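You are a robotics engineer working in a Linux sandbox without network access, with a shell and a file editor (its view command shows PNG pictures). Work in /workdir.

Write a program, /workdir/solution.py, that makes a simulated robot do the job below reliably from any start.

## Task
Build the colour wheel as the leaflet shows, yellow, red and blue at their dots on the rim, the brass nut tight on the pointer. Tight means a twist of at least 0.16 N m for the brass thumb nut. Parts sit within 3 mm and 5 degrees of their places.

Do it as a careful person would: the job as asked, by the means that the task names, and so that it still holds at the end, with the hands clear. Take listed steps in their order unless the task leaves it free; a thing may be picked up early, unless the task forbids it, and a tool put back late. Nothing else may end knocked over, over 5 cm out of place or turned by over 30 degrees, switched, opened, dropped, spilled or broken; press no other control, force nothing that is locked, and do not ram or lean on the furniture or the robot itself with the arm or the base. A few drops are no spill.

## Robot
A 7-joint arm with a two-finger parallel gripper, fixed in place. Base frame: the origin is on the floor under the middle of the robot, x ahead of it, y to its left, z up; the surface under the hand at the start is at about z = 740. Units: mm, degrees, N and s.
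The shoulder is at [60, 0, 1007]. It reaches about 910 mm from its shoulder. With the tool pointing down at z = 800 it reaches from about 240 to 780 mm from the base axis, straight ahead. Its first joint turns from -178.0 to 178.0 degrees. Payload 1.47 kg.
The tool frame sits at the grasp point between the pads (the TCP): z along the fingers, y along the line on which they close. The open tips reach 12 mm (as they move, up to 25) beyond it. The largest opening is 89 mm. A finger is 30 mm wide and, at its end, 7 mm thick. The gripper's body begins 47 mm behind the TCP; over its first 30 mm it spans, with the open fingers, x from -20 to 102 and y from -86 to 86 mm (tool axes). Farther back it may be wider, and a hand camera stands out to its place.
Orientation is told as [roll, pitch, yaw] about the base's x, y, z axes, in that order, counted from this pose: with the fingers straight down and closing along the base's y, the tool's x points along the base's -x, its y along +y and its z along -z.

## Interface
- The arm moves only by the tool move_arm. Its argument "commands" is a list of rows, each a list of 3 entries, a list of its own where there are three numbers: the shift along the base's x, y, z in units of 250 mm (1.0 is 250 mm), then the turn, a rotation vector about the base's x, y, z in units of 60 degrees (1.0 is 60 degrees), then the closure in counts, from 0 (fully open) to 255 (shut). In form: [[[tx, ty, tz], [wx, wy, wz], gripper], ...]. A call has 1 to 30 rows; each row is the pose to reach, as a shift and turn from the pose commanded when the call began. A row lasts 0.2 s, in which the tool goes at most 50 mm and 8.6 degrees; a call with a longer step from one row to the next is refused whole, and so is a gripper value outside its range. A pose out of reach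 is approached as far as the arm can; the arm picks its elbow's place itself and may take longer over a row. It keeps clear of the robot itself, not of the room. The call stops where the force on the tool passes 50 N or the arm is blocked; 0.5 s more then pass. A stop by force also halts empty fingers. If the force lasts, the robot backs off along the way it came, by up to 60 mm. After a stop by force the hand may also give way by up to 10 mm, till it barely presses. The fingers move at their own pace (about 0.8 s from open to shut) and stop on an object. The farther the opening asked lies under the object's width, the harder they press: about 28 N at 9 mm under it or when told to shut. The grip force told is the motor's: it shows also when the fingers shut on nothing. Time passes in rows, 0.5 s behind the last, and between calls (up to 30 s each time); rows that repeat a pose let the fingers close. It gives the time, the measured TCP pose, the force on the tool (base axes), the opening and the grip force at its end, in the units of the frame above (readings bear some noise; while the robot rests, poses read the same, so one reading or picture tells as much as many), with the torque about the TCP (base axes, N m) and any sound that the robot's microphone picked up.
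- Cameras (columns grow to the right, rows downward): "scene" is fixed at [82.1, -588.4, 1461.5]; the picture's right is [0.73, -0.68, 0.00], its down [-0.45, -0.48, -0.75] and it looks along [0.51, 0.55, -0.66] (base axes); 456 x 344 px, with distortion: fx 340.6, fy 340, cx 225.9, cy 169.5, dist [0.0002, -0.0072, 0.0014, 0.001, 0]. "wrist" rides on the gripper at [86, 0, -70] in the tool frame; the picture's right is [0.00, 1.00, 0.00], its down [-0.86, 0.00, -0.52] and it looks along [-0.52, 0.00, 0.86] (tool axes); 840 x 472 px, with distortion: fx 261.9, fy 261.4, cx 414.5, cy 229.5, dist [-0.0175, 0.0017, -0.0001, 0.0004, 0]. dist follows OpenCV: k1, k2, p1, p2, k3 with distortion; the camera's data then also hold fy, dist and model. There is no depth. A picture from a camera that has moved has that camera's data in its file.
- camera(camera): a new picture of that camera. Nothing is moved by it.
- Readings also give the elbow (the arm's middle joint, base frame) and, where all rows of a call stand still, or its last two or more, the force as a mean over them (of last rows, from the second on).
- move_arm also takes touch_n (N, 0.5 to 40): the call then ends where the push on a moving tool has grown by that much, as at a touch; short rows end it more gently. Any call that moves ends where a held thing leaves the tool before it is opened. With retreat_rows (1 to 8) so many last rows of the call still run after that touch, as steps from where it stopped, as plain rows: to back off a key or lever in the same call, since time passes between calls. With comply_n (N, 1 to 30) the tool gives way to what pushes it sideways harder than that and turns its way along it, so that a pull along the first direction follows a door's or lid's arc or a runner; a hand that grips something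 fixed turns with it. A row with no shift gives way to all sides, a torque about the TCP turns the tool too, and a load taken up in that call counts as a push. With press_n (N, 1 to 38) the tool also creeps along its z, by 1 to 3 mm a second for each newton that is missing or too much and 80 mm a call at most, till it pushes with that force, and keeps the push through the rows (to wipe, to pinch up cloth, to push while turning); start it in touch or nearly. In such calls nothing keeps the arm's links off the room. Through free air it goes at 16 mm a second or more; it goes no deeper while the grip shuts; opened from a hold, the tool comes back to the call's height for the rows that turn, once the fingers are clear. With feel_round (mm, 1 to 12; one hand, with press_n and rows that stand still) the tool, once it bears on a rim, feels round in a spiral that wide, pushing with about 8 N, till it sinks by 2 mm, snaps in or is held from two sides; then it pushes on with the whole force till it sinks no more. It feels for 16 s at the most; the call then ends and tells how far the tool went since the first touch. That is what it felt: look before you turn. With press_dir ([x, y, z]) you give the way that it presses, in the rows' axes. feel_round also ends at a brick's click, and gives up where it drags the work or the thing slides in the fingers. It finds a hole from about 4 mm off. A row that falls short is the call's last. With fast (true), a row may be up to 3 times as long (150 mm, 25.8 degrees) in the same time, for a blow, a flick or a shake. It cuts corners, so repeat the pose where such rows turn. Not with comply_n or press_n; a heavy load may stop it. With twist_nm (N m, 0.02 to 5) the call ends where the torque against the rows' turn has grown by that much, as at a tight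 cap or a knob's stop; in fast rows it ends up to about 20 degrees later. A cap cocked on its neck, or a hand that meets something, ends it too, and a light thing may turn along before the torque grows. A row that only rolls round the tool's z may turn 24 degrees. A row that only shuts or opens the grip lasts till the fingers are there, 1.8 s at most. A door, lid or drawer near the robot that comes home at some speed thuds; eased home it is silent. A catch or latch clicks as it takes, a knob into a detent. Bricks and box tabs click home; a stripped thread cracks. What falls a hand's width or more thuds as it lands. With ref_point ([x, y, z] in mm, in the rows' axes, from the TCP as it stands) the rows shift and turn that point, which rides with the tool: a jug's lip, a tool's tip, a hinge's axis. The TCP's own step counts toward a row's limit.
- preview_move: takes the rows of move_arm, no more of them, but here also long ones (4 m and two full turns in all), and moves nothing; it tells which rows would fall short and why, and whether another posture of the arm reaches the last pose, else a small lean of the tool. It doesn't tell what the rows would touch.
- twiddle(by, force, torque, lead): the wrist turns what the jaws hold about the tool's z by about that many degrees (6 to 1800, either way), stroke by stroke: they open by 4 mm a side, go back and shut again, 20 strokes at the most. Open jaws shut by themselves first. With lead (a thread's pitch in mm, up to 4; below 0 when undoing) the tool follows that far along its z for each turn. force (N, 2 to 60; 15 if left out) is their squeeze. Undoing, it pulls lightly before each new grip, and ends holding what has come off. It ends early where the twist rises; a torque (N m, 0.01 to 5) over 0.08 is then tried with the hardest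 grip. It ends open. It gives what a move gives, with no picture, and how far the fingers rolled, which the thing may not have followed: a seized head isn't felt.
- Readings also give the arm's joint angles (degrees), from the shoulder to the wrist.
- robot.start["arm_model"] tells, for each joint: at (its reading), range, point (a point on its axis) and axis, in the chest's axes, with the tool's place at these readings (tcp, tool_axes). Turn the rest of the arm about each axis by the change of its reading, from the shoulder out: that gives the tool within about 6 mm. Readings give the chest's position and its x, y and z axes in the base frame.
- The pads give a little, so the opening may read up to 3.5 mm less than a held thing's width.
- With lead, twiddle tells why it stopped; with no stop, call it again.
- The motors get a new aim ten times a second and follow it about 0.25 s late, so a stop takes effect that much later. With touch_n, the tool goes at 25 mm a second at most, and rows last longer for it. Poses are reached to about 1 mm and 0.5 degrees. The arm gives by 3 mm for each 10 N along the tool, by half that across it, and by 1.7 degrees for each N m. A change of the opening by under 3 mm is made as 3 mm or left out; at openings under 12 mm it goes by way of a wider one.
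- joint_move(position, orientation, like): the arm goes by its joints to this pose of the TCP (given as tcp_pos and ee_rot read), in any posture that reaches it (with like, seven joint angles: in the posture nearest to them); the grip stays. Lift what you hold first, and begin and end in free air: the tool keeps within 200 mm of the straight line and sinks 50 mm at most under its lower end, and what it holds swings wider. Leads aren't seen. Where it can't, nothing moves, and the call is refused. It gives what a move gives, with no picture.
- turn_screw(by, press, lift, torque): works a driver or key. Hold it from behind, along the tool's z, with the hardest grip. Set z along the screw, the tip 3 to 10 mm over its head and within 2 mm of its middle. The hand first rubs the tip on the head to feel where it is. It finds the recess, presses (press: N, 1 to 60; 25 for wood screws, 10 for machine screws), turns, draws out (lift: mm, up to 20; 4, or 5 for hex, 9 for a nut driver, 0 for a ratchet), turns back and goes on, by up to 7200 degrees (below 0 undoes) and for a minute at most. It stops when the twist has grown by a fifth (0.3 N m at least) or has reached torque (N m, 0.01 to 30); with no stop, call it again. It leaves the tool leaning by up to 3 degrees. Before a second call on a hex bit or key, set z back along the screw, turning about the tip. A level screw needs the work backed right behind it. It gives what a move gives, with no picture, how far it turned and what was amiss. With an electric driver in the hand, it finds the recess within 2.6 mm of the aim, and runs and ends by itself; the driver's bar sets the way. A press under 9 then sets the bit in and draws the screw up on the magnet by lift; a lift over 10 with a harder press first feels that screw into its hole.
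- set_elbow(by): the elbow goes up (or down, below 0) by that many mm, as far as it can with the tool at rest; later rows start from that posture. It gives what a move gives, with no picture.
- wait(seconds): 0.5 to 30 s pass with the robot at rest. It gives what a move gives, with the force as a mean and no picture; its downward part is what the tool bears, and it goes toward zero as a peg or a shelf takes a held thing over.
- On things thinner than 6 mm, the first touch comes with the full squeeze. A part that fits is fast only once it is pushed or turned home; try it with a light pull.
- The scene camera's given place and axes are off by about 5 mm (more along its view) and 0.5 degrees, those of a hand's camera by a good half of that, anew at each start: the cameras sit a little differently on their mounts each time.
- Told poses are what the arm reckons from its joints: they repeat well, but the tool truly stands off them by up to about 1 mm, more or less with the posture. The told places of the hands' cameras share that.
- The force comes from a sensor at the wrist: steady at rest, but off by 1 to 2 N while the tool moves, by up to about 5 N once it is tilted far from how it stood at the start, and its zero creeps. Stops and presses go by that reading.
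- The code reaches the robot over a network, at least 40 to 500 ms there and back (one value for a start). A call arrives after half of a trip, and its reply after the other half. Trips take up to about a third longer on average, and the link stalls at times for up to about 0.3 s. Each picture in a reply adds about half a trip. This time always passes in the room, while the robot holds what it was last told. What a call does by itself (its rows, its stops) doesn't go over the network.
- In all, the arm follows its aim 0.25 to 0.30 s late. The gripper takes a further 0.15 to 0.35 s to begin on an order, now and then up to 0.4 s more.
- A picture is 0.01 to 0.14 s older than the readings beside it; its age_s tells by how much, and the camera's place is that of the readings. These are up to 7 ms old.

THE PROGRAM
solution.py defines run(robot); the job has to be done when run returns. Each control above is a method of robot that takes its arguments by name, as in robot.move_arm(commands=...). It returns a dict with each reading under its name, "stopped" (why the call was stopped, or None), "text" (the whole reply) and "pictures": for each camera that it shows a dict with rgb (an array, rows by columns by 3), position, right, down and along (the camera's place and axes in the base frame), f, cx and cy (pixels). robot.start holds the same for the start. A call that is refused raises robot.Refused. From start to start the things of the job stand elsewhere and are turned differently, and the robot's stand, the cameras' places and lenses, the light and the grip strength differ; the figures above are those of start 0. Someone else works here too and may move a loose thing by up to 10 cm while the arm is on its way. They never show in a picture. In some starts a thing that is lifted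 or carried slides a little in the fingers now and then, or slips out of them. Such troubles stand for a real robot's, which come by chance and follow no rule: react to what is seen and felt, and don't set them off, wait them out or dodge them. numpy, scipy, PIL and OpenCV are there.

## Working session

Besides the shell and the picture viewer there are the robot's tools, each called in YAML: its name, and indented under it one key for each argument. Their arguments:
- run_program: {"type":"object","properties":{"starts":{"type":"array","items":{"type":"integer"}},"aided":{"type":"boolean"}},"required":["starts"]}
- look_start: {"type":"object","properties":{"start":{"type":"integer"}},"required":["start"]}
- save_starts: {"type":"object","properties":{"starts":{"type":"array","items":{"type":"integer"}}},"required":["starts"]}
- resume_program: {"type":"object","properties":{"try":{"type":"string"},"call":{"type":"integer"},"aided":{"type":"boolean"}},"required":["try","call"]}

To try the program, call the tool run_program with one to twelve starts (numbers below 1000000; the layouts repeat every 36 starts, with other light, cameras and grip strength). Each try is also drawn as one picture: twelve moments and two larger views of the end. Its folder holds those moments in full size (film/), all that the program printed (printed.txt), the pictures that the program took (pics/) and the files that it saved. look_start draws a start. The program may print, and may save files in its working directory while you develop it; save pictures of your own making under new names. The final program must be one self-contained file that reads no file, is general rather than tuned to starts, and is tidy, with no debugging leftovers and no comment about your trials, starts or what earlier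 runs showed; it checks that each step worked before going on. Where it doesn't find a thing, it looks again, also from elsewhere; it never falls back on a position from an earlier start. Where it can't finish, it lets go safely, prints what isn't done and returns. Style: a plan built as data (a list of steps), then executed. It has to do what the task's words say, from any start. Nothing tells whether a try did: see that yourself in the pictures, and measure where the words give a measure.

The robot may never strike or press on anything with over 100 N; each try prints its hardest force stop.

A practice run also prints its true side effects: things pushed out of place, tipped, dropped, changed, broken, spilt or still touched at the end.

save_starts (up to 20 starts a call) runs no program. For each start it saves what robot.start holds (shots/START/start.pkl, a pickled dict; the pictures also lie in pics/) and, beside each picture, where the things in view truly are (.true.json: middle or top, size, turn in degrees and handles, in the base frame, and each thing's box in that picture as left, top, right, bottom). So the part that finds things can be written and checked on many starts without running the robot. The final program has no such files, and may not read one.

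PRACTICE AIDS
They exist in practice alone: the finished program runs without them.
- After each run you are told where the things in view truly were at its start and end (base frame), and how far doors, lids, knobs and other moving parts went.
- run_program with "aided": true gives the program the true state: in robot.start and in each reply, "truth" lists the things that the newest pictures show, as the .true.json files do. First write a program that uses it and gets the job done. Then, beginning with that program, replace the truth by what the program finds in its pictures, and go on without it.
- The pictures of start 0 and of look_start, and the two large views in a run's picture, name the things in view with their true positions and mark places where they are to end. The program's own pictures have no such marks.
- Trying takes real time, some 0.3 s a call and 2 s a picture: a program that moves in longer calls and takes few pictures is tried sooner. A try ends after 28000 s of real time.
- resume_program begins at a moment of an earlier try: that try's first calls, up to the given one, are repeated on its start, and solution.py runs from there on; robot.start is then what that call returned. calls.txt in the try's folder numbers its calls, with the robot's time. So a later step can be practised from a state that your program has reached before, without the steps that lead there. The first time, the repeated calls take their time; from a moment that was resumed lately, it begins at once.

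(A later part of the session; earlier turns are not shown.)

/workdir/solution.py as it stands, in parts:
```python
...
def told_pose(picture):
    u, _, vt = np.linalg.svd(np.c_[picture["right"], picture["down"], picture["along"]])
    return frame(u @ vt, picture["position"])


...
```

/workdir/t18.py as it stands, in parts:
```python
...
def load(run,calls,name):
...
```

run_program:
  starts: [216,217,218,219,220,221,222,223]

```text
start 216: the program ran to its end; ended at 912 s after 413 calls; force stops 0; side effects: none; picture: runs/030_start216/film.png
truly, at the start (base frame, mm): large yellow segment middle [763.0, 402.0, 762.0], turned 14.0 degrees; pale yellow segment middle [441.0, -162.0, 753.0], turned 23.0 degrees; large orange segment middle [338.0, -234.0, 753.0], turned -149.0 degrees; pale orange segment middle [681.0, 330.0, 762.0], turned 0.0 degrees; large red segment middle [509.0, 432.0, 762.0], turned 113.0 degrees; pale red segment middle [742.0, -147.0, 762.0], turned 9.0 degrees; large purple segment middle [743.0, -363.0, 760.0], turned 139.0 degrees; pale purple segment middle [368.0, 167.0, 753.0], turned 167.0 degrees; large blue segment middle [562.0, -274.0, 762.0], turned -9.0 degrees; pale blue segment middle [599.0, 313.0, 762.0], turned 0.0 degrees; large green segment middle [484.0, 539.0, 760.0], turned 104.0 degrees; pale green segment middle [543.0, -145.0, 762.0], turned -57.0 degrees; pointer sleeve middle [372.0, -5.0, 754.0], turned 133.0 degrees; wheel pointer middle [657.0, -83.0, 761.0], turned 0.0 degrees; brass thumb nut middle [424.0, 84.0, 750.0], turned 71.0 degrees; colour wheel disc middle [625.0, 90.0, 786.0], turned -90.0 degrees
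truly, at the end (base frame, mm): large yellow segment middle [719.0, 90.0, 778.0], turned 0.0 degrees; pale yellow segment middle [673.0, 91.0, 778.0], turned 0.0 degrees; large orange segment middle [673.0, 9.0, 778.0], turned -60.0 degrees; pale orange segment middle [650.0, 49.0, 778.0], turned -60.0 degrees; large red segment middle [578.0, 9.0, 778.0], turned -120.0 degrees; pale red segment middle [601.0, 49.0, 778.0], turned -120.0 degrees; large purple segment middle [531.0, 90.0, 778.0], turned -180.0 degrees; pale purple segment middle [577.0, 90.0, 778.0], turned -180.0 degrees; large blue segment middle [578.0, 171.0, 778.0], turned 120.0 degrees; pale blue segment middle [601.0, 131.0, 778.0], turned 120.0 degrees; large green segment middle [671.0, 171.0, 778.0], turned 61.0 degrees; pale green segment middle [649.0, 132.0, 778.0], turned 60.0 degrees; pointer sleeve middle [625.0, 90.0, 786.0], turned 127.0 degrees; wheel pointer middle [625.0, 90.0, 805.0], turned 89.0 degrees; brass thumb nut middle [625.0, 90.0, 819.0], turned 40.0 degrees; colour wheel disc middle [625.0, 90.0, 786.0], turned -90.0 degrees
Trying to set in the large blue segment: the large blue is no longer where it was seen
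Trying to set in the pale red segment: a move ended early: stopped in row 5: the held thing left the tool; the commanded pose is now the measured one
The nut bears a twist of 0.39 N m.
The colour wheel is built.

start 217: the program ran to its end; ended at 1108 s after 476 calls; force stops 0; side effects: none; picture: runs/030_start217/film.png
truly, at the start (base frame, mm): large yellow segment middle [725.0, 353.0, 762.0], turned 98.0 degrees; pale yellow segment middle [551.0, -255.0, 762.0], turned 0.0 degrees; large orange segment middle [476.0, -299.0, 762.0], turned 174.0 degrees; pale orange segment middle [720.0, 227.0, 762.0], turned 142.0 degrees; large red segment middle [558.0, 355.0, 762.0], turned 0.0 degrees; pale red segment middle [632.0, -328.0, 762.0], turned 22.0 degrees; large purple segment middle [739.0, -303.0, 762.0], turned -127.0 degrees; pale purple segment middle [390.0, 118.0, 753.0], turned 150.0 degrees; large blue segment middle [558.0, -375.0, 762.0], turned 0.0 degrees; pale blue segment middle [531.0, 161.0, 762.0], turned 92.0 degrees; large green segment middle [478.0, 411.0, 762.0], turned -166.0 degrees; pale green segment middle [283.0, -197.0, 753.0], turned -42.0 degrees; pointer sleeve middle [289.0, 307.0, 754.0], turned 138.0 degrees; wheel pointer middle [607.0, -183.0, 761.0], turned 0.0 degrees; brass thumb nut middle [353.0, 22.0, 750.0], turned -21.0 degrees; colour wheel disc middle [575.0, -10.0, 786.0], turned -90.0 degrees
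truly, at the end (base frame, mm): large yellow segment middle [668.0, -11.0, 778.0], turned 0.0 degrees; pale yellow segment middle [623.0, -10.0, 778.0], turned -1.0 degrees; large orange segment middle [622.0, -92.0, 778.0], turned -60.0 degrees; pale orange segment middle [599.0, -53.0, 778.0], turned -60.0 degrees; large red segment middle [528.0, -91.0, 778.0], turned -120.0 degrees; pale red segment middle [551.0, -51.0, 778.0], turned -120.0 degrees; large purple segment middle [481.0, -11.0, 778.0], turned -180.0 degrees; pale purple segment middle [527.0, -11.0, 778.0], turned -180.0 degrees; large blue segment middle [528.0, 71.0, 778.0], turned 120.0 degrees; pale blue segment middle [550.0, 31.0, 778.0], turned 120.0 degrees; large green segment middle [622.0, 71.0, 778.0], turned 60.0 degrees; pale green segment middle [598.0, 30.0, 778.0], turned 60.0 degrees; pointer sleeve middle [575.0, -10.0, 786.0], turned 68.0 degrees; wheel pointer middle [575.0, -10.0, 805.0], turned 90.0 degrees; brass thumb nut middle [575.0, -10.0, 819.0], turned -94.0 degrees; colour wheel disc middle [575.0, -10.0, 786.0], turned -90.0 degrees
Trying to put the nut on the post: a move ended early: stopped in row 5: the held thing left the tool; the commanded pose is now the measured one
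The nut bears a twist of 0.42 N m.
The colour wheel is built.

start 218: the program ran to its end; ended at 932 s after 380 calls; force stops 0; side effects: none; picture: runs/030_start218/film.png
truly, at the start (base frame, mm): large yellow segment middle [697.0, 498.0, 762.0], turned -17.0 degrees; pale yellow segment middle [421.0, -146.0, 760.0], turned 126.0 degrees; large orange segment middle [470.0, -305.0, 762.0], turned -172.0 degrees; pale orange segment middle [631.0, 380.0, 762.0], turned 0.0 degrees; pale red segment middle [646.0, -143.0, 762.0], turned -115.0 degrees; large purple segment middle [739.0, -207.0, 762.0], turned -7.0 degrees; pale purple segment middle [359.0, 355.0, 753.0], turned -116.0 degrees; large blue segment middle [558.0, -225.0, 762.0], turned 0.0 degrees; pale blue segment middle [455.0, 369.0, 762.0], turned 117.0 degrees; large green segment middle [398.0, 565.0, 759.0], turned -83.0 degrees; pale green segment middle [283.0, -229.0, 753.0], turned 166.0 degrees; pointer sleeve middle [324.0, 58.0, 754.0], turned 71.0 degrees; wheel pointer middle [607.0, -33.0, 761.0], turned 0.0 degrees; brass thumb nut middle [373.0, -16.0, 750.0], turned 146.0 degrees; colour wheel disc middle [575.0, 140.0, 786.0], turned -90.0 degrees
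truly, at the end (base frame, mm): large yellow segment middle [668.0, 140.0, 778.0], turned 0.0 degrees; pale yellow segment middle [621.0, 140.0, 778.0], turned 0.0 degrees; large orange segment middle [621.0, 58.0, 778.0], turned -60.0 degrees; pale orange segment middle [598.0, 98.0, 778.0], turned -60.0 degrees; large red segment middle [527.0, 59.0, 778.0], turned -120.0 degrees; pale red segment middle [550.0, 97.0, 778.0], turned -120.0 degrees; large purple segment middle [481.0, 139.0, 778.0], turned 180.0 degrees; pale purple segment middle [525.0, 139.0, 778.0], turned -180.0 degrees; large blue segment middle [527.0, 219.0, 778.0], turned 120.0 degrees; pale blue segment middle [549.0, 180.0, 778.0], turned 120.0 degrees; large green segment middle [620.0, 221.0, 778.0], turned 60.0 degrees; pale green segment middle [598.0, 181.0, 778.0], turned 61.0 degrees; pointer sleeve middle [574.0, 140.0, 786.0], turned 65.0 degrees; wheel pointer middle [573.0, 139.0, 805.0], turned 90.0 degrees; brass thumb nut middle [574.0, 139.0, 819.0], turned 132.0 degrees; colour wheel disc middle [574.0, 139.0, 786.0], turned -90.0 degrees
The nut bears a twist of 0.26 N m.
The colour wheel is built.

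start 219: the program ran to its end; ended at 895 s after 368 calls; force stops 0; side effects: none; picture: runs/030_start219/film.png
truly, at the start (base frame, mm): large yellow segment middle [701.0, 413.0, 762.0], turned 129.0 degrees; pale yellow segment middle [551.0, -255.0, 762.0], turned 0.0 degrees; large orange segment middle [396.0, -374.0, 759.0], turned -84.0 degrees; pale orange segment middle [736.0, 261.0, 762.0], turned 118.0 degrees; large red segment middle [558.0, 355.0, 762.0], turned 0.0 degrees; pale red segment middle [725.0, -332.0, 762.0], turned -87.0 degrees; large purple segment middle [674.0, -264.0, 762.0], turned 90.0 degrees; pale purple segment middle [358.0, 334.0, 753.0], turned -14.0 degrees; large blue segment middle [448.0, -261.0, 762.0], turned -97.0 degrees; pale blue segment middle [372.0, 80.0, 753.0], turned 13.0 degrees; large green segment middle [272.0, 201.0, 753.0], turned 70.0 degrees; pale green segment middle [324.0, -29.0, 753.0], turned -82.0 degrees; pointer sleeve middle [275.0, 69.0, 754.0], turned -152.0 degrees; wheel pointer middle [607.0, -183.0, 761.0], turned 0.0 degrees; brass thumb nut middle [408.0, -200.0, 752.0], turned 116.0 degrees; colour wheel disc middle [575.0, -10.0, 786.0], turned -90.0 degrees
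truly, at the end (base frame, mm): large yellow segment middle [669.0, -10.0, 778.0], turned 0.0 degrees; pale yellow segment middle [623.0, -9.0, 778.0], turned 0.0 degrees; large orange segment middle [621.0, -92.0, 778.0], turned -60.0 degrees; pale orange segment middle [599.0, -51.0, 778.0], turned -61.0 degrees; large red segment middle [528.0, -91.0, 778.0], turned -120.0 degrees; pale red segment middle [551.0, -51.0, 778.0], turned -120.0 degrees; large purple segment middle [480.0, -11.0, 778.0], turned 180.0 degrees; pale purple segment middle [527.0, -11.0, 778.0], turned 180.0 degrees; large blue segment middle [528.0, 70.0, 778.0], turned 120.0 degrees; pale blue segment middle [550.0, 31.0, 778.0], turned 120.0 degrees; large green segment middle [621.0, 72.0, 778.0], turned 60.0 degrees; pale green segment middle [599.0, 32.0, 778.0], turned 60.0 degrees; pointer sleeve middle [575.0, -10.0, 786.0], turned 177.0 degrees; wheel pointer middle [575.0, -10.0, 805.0], turned 89.0 degrees; brass thumb nut middle [575.0, -10.0, 819.0], turned -134.0 degrees; colour wheel disc middle [575.0, -10.0, 786.0], turned -90.0 degrees
The nut bears a twist of 0.29 N m.
The colour wheel is built.

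start 220: the program ran to its end; ended at 892 s after 373 calls; force stops 0; side effects: none; picture: runs/030_start220/film.png
truly, at the start (base frame, mm): large yellow segment middle [691.0, 418.0, 762.0], turned -75.0 degrees; pale yellow segment middle [300.0, -212.0, 753.0], turned -77.0 degrees; large orange segment middle [404.0, -319.0, 759.0], turned -60.0 degrees; pale orange segment middle [576.0, 317.0, 762.0], turned 86.0 degrees; large red segment middle [558.0, 455.0, 762.0], turned 0.0 degrees; pale red segment middle [631.0, -155.0, 762.0], turned 0.0 degrees; large purple segment middle [734.0, -254.0, 762.0], turned -133.0 degrees; pale purple segment middle [345.0, 433.0, 753.0], turned -109.0 degrees; large blue segment middle [554.0, -305.0, 762.0], turned -56.0 degrees; pale blue segment middle [388.0, 164.0, 753.0], turned 2.0 degrees; large green segment middle [463.0, 359.0, 762.0], turned 2.0 degrees; pale green segment middle [344.0, 10.0, 753.0], turned -121.0 degrees; pointer sleeve middle [453.0, 517.0, 763.0], turned -40.0 degrees; wheel pointer middle [607.0, -83.0, 761.0], turned 0.0 degrees; brass thumb nut middle [549.0, -132.0, 759.0], turned 176.0 degrees; colour wheel disc middle [575.0, 90.0, 786.0], turned -90.0 degrees
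truly, at the end (base frame, mm): large yellow segment middle [669.0, 91.0, 778.0], turned 0.0 degrees; pale yellow segment middle [622.0, 91.0, 778.0], turned 0.0 degrees; large orange segment middle [621.0, 10.0, 778.0], turned -60.0 degrees; pale orange segment middle [599.0, 49.0, 778.0], turned -60.0 degrees; large red segment middle [528.0, 10.0, 778.0], turned -121.0 degrees; pale red segment middle [550.0, 50.0, 778.0], turned -120.0 degrees; large purple segment middle [481.0, 91.0, 778.0], turned 180.0 degrees; pale purple segment middle [527.0, 91.0, 778.0], turned 180.0 degrees; large blue segment middle [528.0, 173.0, 778.0], turned 120.0 degrees; pale blue segment middle [551.0, 132.0, 778.0], turned 120.0 degrees; large green segment middle [621.0, 173.0, 778.0], turned 60.0 degrees; pale green segment middle [598.0, 133.0, 778.0], turned 60.0 degrees; pointer sleeve middle [574.0, 91.0, 786.0], turned -66.0 degrees; wheel pointer middle [574.0, 91.0, 805.0], turned 90.0 degrees; brass thumb nut middle [574.0, 91.0, 819.0], turned 178.0 degrees; colour wheel disc middle [574.0, 91.0, 786.0], turned -90.0 degrees
Trying to set in the pale yellow segment: a move ended early: stopped in row 12: the held thing left the tool; the commanded pose is now the measured one
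The nut bears a twist of 0.43 N m.
The colour wheel is built.

start 221: the program ran to its end; ended at 904 s after 337 calls; force stops 0; side effects: none; picture: runs/030_start221/film.png
truly, at the start (base frame, mm): large yellow segment middle [687.0, 323.0, 762.0], turned 110.0 degrees; pale yellow segment middle [562.0, -282.0, 762.0], turned 163.0 degrees; large orange segment middle [402.0, -426.0, 759.0], turned 115.0 degrees; pale orange segment middle [685.0, 213.0, 762.0], turned -108.0 degrees; large red segment middle [558.0, 355.0, 762.0], turned 0.0 degrees; pale red segment middle [631.0, -255.0, 762.0], turned 0.0 degrees; large purple segment middle [718.0, -291.0, 762.0], turned -4.0 degrees; pale purple segment middle [326.0, 137.0, 753.0], turned 83.0 degrees; large blue segment middle [541.0, -399.0, 762.0], turned -123.0 degrees; pale blue segment middle [551.0, 230.0, 762.0], turned 0.0 degrees; large green segment middle [469.0, 419.0, 762.0], turned 169.0 degrees; pale green segment middle [400.0, -218.0, 753.0], turned 150.0 degrees; pointer sleeve middle [494.0, 230.0, 763.0], turned -80.0 degrees; wheel pointer middle [607.0, -183.0, 761.0], turned 0.0 degrees; brass thumb nut middle [370.0, -13.0, 750.0], turned 111.0 degrees
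truly, at the end (base frame, mm): large yellow segment middle [669.0, -10.0, 778.0], turned 0.0 degrees; pale yellow segment middle [622.0, -11.0, 778.0], turned 0.0 degrees; large orange segment middle [622.0, -91.0, 778.0], turned -60.0 degrees; pale orange segment middle [599.0, -52.0, 778.0], turned -60.0 degrees; large red segment middle [528.0, -91.0, 778.0], turned -120.0 degrees; pale red segment middle [551.0, -52.0, 778.0], turned -120.0 degrees; large purple segment middle [481.0, -11.0, 778.0], turned -180.0 degrees; pale purple segment middle [527.0, -11.0, 778.0], turned -180.0 degrees; large blue segment middle [527.0, 70.0, 778.0], turned 120.0 degrees; pale blue segment middle [551.0, 30.0, 778.0], turned 120.0 degrees; large green segment middle [621.0, 71.0, 778.0], turned 60.0 degrees; pale green segment middle [598.0, 31.0, 778.0], turned 61.0 degrees; pointer sleeve middle [575.0, -10.0, 786.0], turned -113.0 degrees; wheel pointer middle [574.0, -10.0, 805.0], turned 89.0 degrees; brass thumb nut middle [575.0, -11.0, 819.0], turned 87.0 degrees; colour wheel disc middle [575.0, -11.0, 786.0], turned -90.0 degrees
Trying to set in the pale blue segment: the pale blue is no longer where it was seen
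The nut bears a twist of 0.45 N m.
The colour wheel is built.

start 222: the program ran to its end; ended at 931 s after 350 calls; force stops 0; side effects: none; picture: runs/030_start222/film.png
truly, at the start (base frame, mm): large yellow segment middle [710.0, 449.0, 762.0], turned -86.0 degrees; pale yellow segment middle [551.0, -155.0, 762.0], turned 0.0 degrees; large orange segment middle [337.0, -310.0, 753.0], turned -116.0 degrees; pale orange segment middle [680.0, 331.0, 762.0], turned 23.0 degrees; large red segment middle [558.0, 455.0, 762.0], turned 0.0 degrees; pale red segment middle [642.0, -218.0, 762.0], turned -6.0 degrees; large purple segment middle [697.0, -337.0, 762.0], turned -135.0 degrees; pale purple segment middle [440.0, 317.0, 762.0], turned -47.0 degrees; large blue segment middle [558.0, -275.0, 762.0], turned 0.0 degrees; pale blue segment middle [551.0, 330.0, 762.0], turned 0.0 degrees; large green segment middle [438.0, 444.0, 762.0], turned -14.0 degrees; pale green segment middle [377.0, -66.0, 753.0], turned -144.0 degrees; pointer sleeve middle [391.0, 190.0, 754.0], turned -127.0 degrees; wheel pointer middle [607.0, -83.0, 761.0], turned 0.0 degrees; brass thumb nut middle [315.0, -153.0, 750.0], turned -165.0 degrees; colour wheel disc middle [575.0, 90.0, 786.0], turned -90.0 degrees
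truly, at the end (base frame, mm): large yellow segment middle [668.0, 91.0, 778.0], turned 1.0 degrees; pale yellow segment middle [622.0, 90.0, 778.0], turned 0.0 degrees; large orange segment middle [622.0, 9.0, 778.0], turned -60.0 degrees; pale orange segment middle [599.0, 48.0, 778.0], turned -59.0 degrees; large red segment middle [528.0, 8.0, 778.0], turned -120.0 degrees; pale red segment middle [550.0, 48.0, 778.0], turned -119.0 degrees; large purple segment middle [481.0, 89.0, 778.0], turned -180.0 degrees; pale purple segment middle [527.0, 89.0, 778.0], turned 180.0 degrees; large blue segment middle [527.0, 171.0, 778.0], turned 120.0 degrees; pale blue segment middle [551.0, 131.0, 778.0], turned 120.0 degrees; large green segment middle [622.0, 171.0, 778.0], turned 60.0 degrees; pale green segment middle [598.0, 131.0, 778.0], turned 60.0 degrees; pointer sleeve middle [575.0, 90.0, 786.0], turned -126.0 degrees; wheel pointer middle [575.0, 90.0, 805.0], turned 90.0 degrees; brass thumb nut middle [575.0, 90.0, 819.0], turned -137.0 degrees; colour wheel disc middle [575.0, 90.0, 786.0], turned -90.0 degrees
The nut bears a twist of 0.45 N m.
The colour wheel is built.

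start 223: the program ran to its end; ended at 1052 s after 465 calls; force stops 0; side effects: none; picture: runs/030_start223/film.png
truly, at the start (base frame, mm): large yellow segment middle [642.0, 428.0, 762.0], turned 175.0 degrees; pale yellow segment middle [289.0, -196.0, 753.0], turned -119.0 degrees; large orange segment middle [418.0, -324.0, 760.0], turned 95.0 degrees; pale orange segment middle [681.0, 282.0, 762.0], turned -163.0 degrees; large red segment middle [530.0, 408.0, 762.0], turned -179.0 degrees; pale red segment middle [730.0, -244.0, 762.0], turned 177.0 degrees; large purple segment middle [650.0, -384.0, 762.0], turned -8.0 degrees; pale purple segment middle [333.0, 221.0, 753.0], turned 9.0 degrees; large blue segment middle [545.0, -354.0, 762.0], turned 178.0 degrees; pale blue segment middle [554.0, 238.0, 762.0], turned -155.0 degrees; large green segment middle [389.0, 411.0, 758.0], turned 83.0 degrees; pale green segment middle [471.0, -205.0, 762.0], turned 0.0 degrees; pointer sleeve middle [376.0, 38.0, 754.0], turned 33.0 degrees; wheel pointer middle [607.0, -133.0, 761.0], turned 0.0 degrees; brass thumb nut middle [396.0, -131.0, 750.0], turned 172.0 degrees; colour wheel disc middle [575.0, 40.0, 786.0], turned -90.0 degrees
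truly, at the end (base frame, mm): large yellow segment middle [669.0, 41.0, 778.0], turned 0.0 degrees; pale yellow segment middle [622.0, 40.0, 778.0], turned 0.0 degrees; large orange segment middle [622.0, -40.0, 778.0], turned -60.0 degrees; pale orange segment middle [599.0, 0.0, 778.0], turned -60.0 degrees; large red segment middle [528.0, -41.0, 778.0], turned -120.0 degrees; pale red segment middle [551.0, -1.0, 778.0], turned -120.0 degrees; large purple segment middle [481.0, 40.0, 778.0], turned -180.0 degrees; pale purple segment middle [526.0, 40.0, 778.0], turned 179.0 degrees; large blue segment middle [528.0, 122.0, 778.0], turned 120.0 degrees; pale blue segment middle [550.0, 82.0, 778.0], turned 120.0 degrees; large green segment middle [621.0, 122.0, 778.0], turned 60.0 degrees; pale green segment middle [598.0, 83.0, 778.0], turned 60.0 degrees; pointer sleeve middle [574.0, 41.0, 786.0], turned 22.0 degrees; wheel pointer middle [574.0, 41.0, 805.0], turned 89.0 degrees; brass thumb nut middle [575.0, 40.0, 819.0], turned -180.0 degrees; colour wheel disc middle [575.0, 40.0, 786.0], turned -90.0 degrees
Trying to set in the large red segment: a move ended early: stopped in row 11: the held thing left the tool; the commanded pose is now the measured one
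Trying to set in the large red segment: the large red is no longer where it was seen
Trying to set in the large purple segment: a move ended early: stopped in row 19: the held thing left the tool; the commanded pose is now the measured one
Trying to set in the large purple segment: a move ended early: stopped in row 10: the held thing left the tool; the commanded pose is now the measured one
Trying to set in the pale red segment: a move ended early: stopped in row 8: the held thing left the tool; the commanded pose is now the measured one
Trying to set in the pale purple segment: a move ended early: stopped in row 5: the held thing left the tool; the commanded pose is now the measured one
The nut bears a twist of 0.38 N m.
The colour wheel is built.
```

View /workdir/runs/030_start217/film.png

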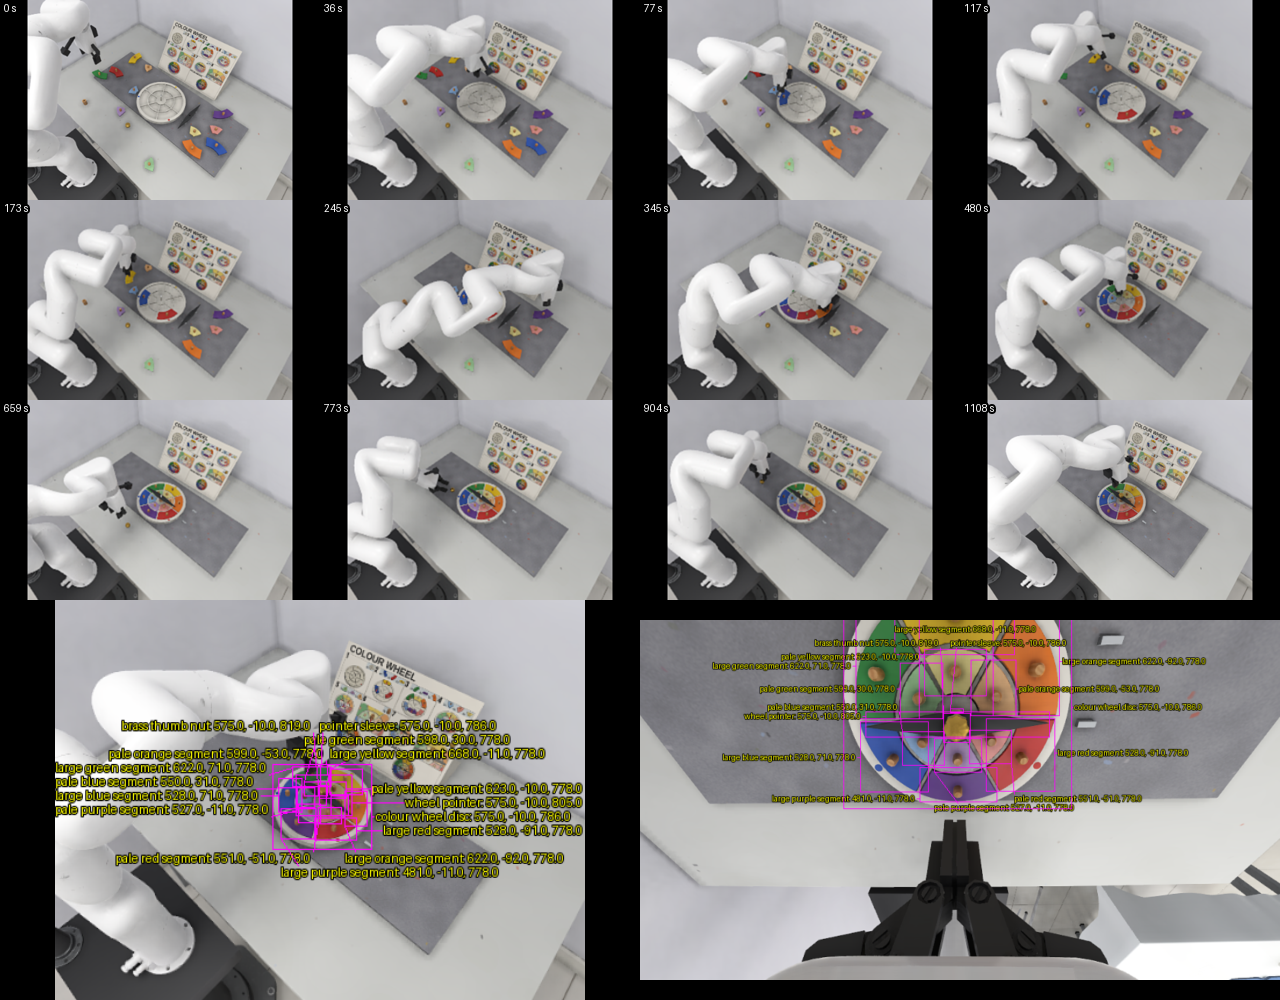

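```bash
cd /workdir && python - <<'EOF'
import cv2, numpy as np, glob
tiles=[]
for d in sorted(glob.glob('runs/029_*')+glob.glob('runs/030_*')):
    f=sorted(glob.glob(d+'/pics/*_wrist.png'),key=lambda p:int(p.split('/')[-1].split('_')[0]))[-1]
    im=cv2.imread(f)[0:300,265:565]
    cv2.putText(im,d[-3:],(4,292),0,0.6,(0,0,255),2);tiles.append(im)
while len(tiles)%5: tiles.append(np.zeros_like(tiles[0]))
cv2.imwrite('v/ends.png',np.vstack([np.hstack(tiles[i:i+5]) for i in range(0,len(tiles),5)]))
EOF
```

```text
(no output)
```

View /workdir/v/ends.png

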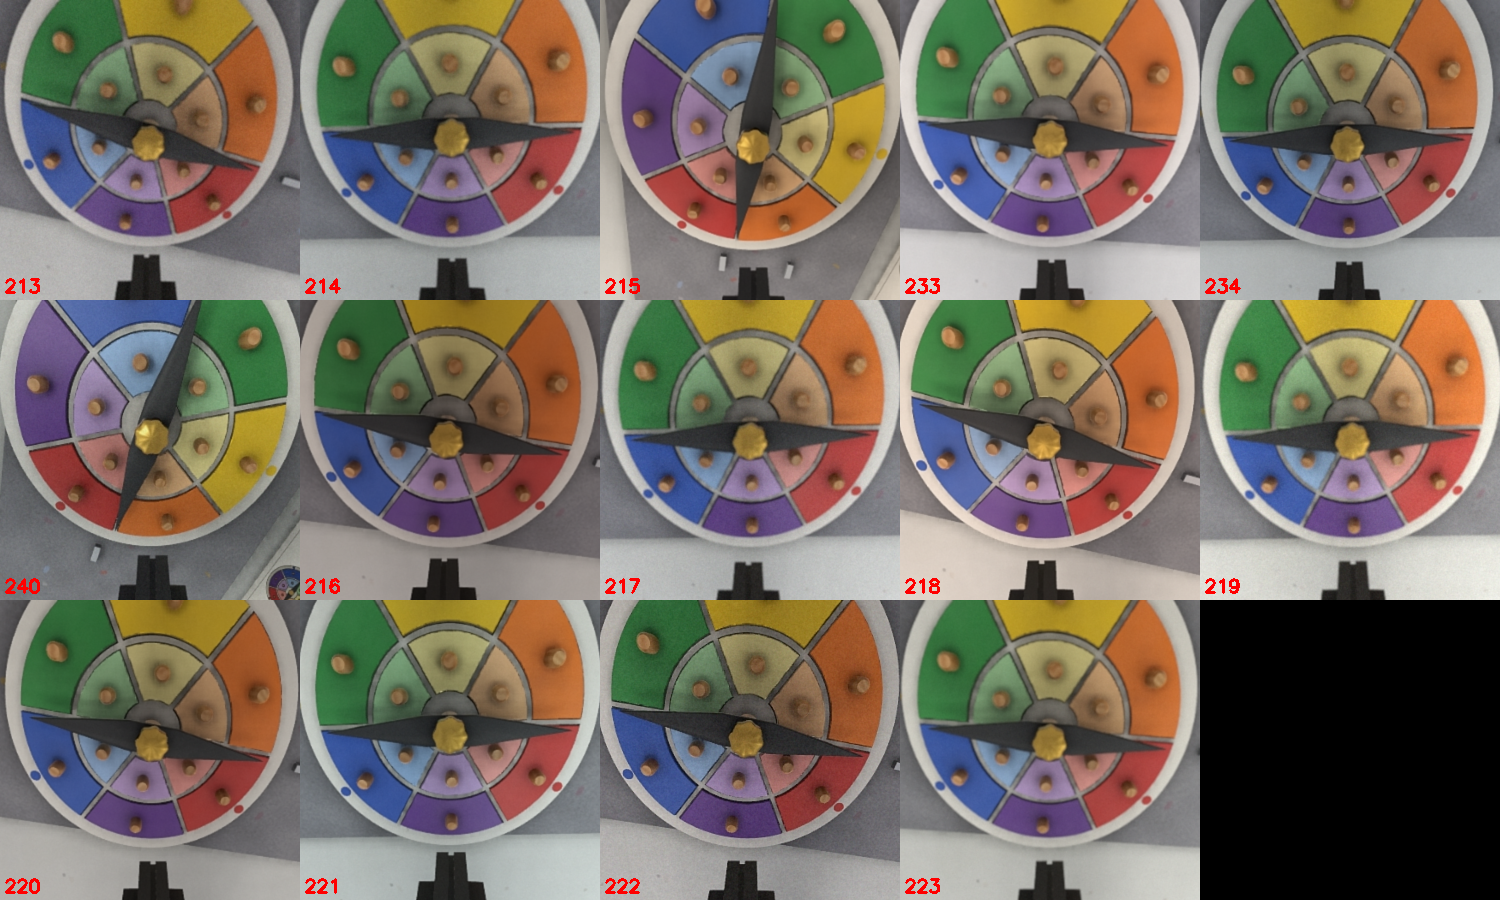

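```bash
cd /workdir && ls -t v | head -80 | tr '\n' ' '; ls | tr '\n' ' '
```

```text
ends.png a.png c13.png c12.png c14.png c11.png b.png s30.png s3.png m1.png t.png m.png __pycache__ c1.py c2.py c3.py c4.py dev_drop.py dev_resume.py dev_tail.py dev_trace.py f1.py f2.py fitlib.py geo.py he5.npy lib.py mk.sh mkstate.py mont.py ondisc.pkl pics probe_torque.py replay.py runs shots show.py solution.py src start0 sub.py t1.py t10.py t11.py t12.py t13.py t14.py t15.py t16.py t17.py t18.py t19.py t2.py t20.py t21.py t22.py t23.py t24.py t3.py t4.py t5.py t6.py t7.py t8.py t9.py tr.py v x_nut.py x_run.py x_survey.py xlib.py 
```

```bash
cd /workdir && python - <<'EOF'
import cv2, numpy as np, glob, json, importlib.util
spec=importlib.util.spec_from_file_location('s','solution.py');S=importlib.util.module_from_spec(spec);spec.loader.exec_module(S)
def leaflet(run,cx,cy):
    # rectify the leaning leaflet from the wrist pictures, taking for each texel the closest view
    x0=cx+22+160+28
    us=np.arange(330,-330,-0.5);zs=np.arange(330,0,-0.5)
    U,Zs=np.meshgrid(us,zs)
    P=np.stack([x0+14+0.32*Zs,cy+U,749+Zs],-1)
    best=None
    for f in glob.glob(run+'/pics/*_wrist.json'):
        j=json.load(open(f));cam=S.told_pose(j)
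        c=np.array([x0+60,cy,900.]);loc=(c-cam[:3,3])@cam[:3,:3]
        if loc[2]<50: continue
        u,v=loc[:2]/loc[2]*j['f']+[j['cx'],j['cy']]
        if not(150<u<690 and 60<v<260): continue
        d=np.linalg.norm(loc);n=np.array([-0.95,0,0.3]);cosv=-(c-cam[:3,3])@n/d
        s=cosv/d**2*(d/loc[2])
        if best is None or s>best[0]: best=(s,f,j,cam)
    s,f,j,cam=best;print(f)
    return f
for r,c in (('runs/030_start217',(575,-10)),('runs/029_start213',(575,140))):
    try: print(leaflet(r,*c))
    except Exception as e: print(r,e)
EOF
ls runs/00* | head -30; ls pics | head
```

```text
runs/030_start217 cannot unpack non-iterable NoneType object
runs/029_start213 cannot unpack non-iterable NoneType object
runs/002_start1:
pics

runs/004_start4:
calls.txt
disc0.pkl
disc0.png
disc1.pkl
disc1.png
film
film.png
hi0.pkl
hi0.png
hi1.pkl
hi1.png
leaf0.pkl
leaf0.png
leaf1.pkl
leaf1.png
leaf2.pkl
leaf2.png
leaf3.pkl
leaf3.png
pics
printed.txt
ptr0.pkl
ptr0.png
solution.py

runs/005_start4:
```

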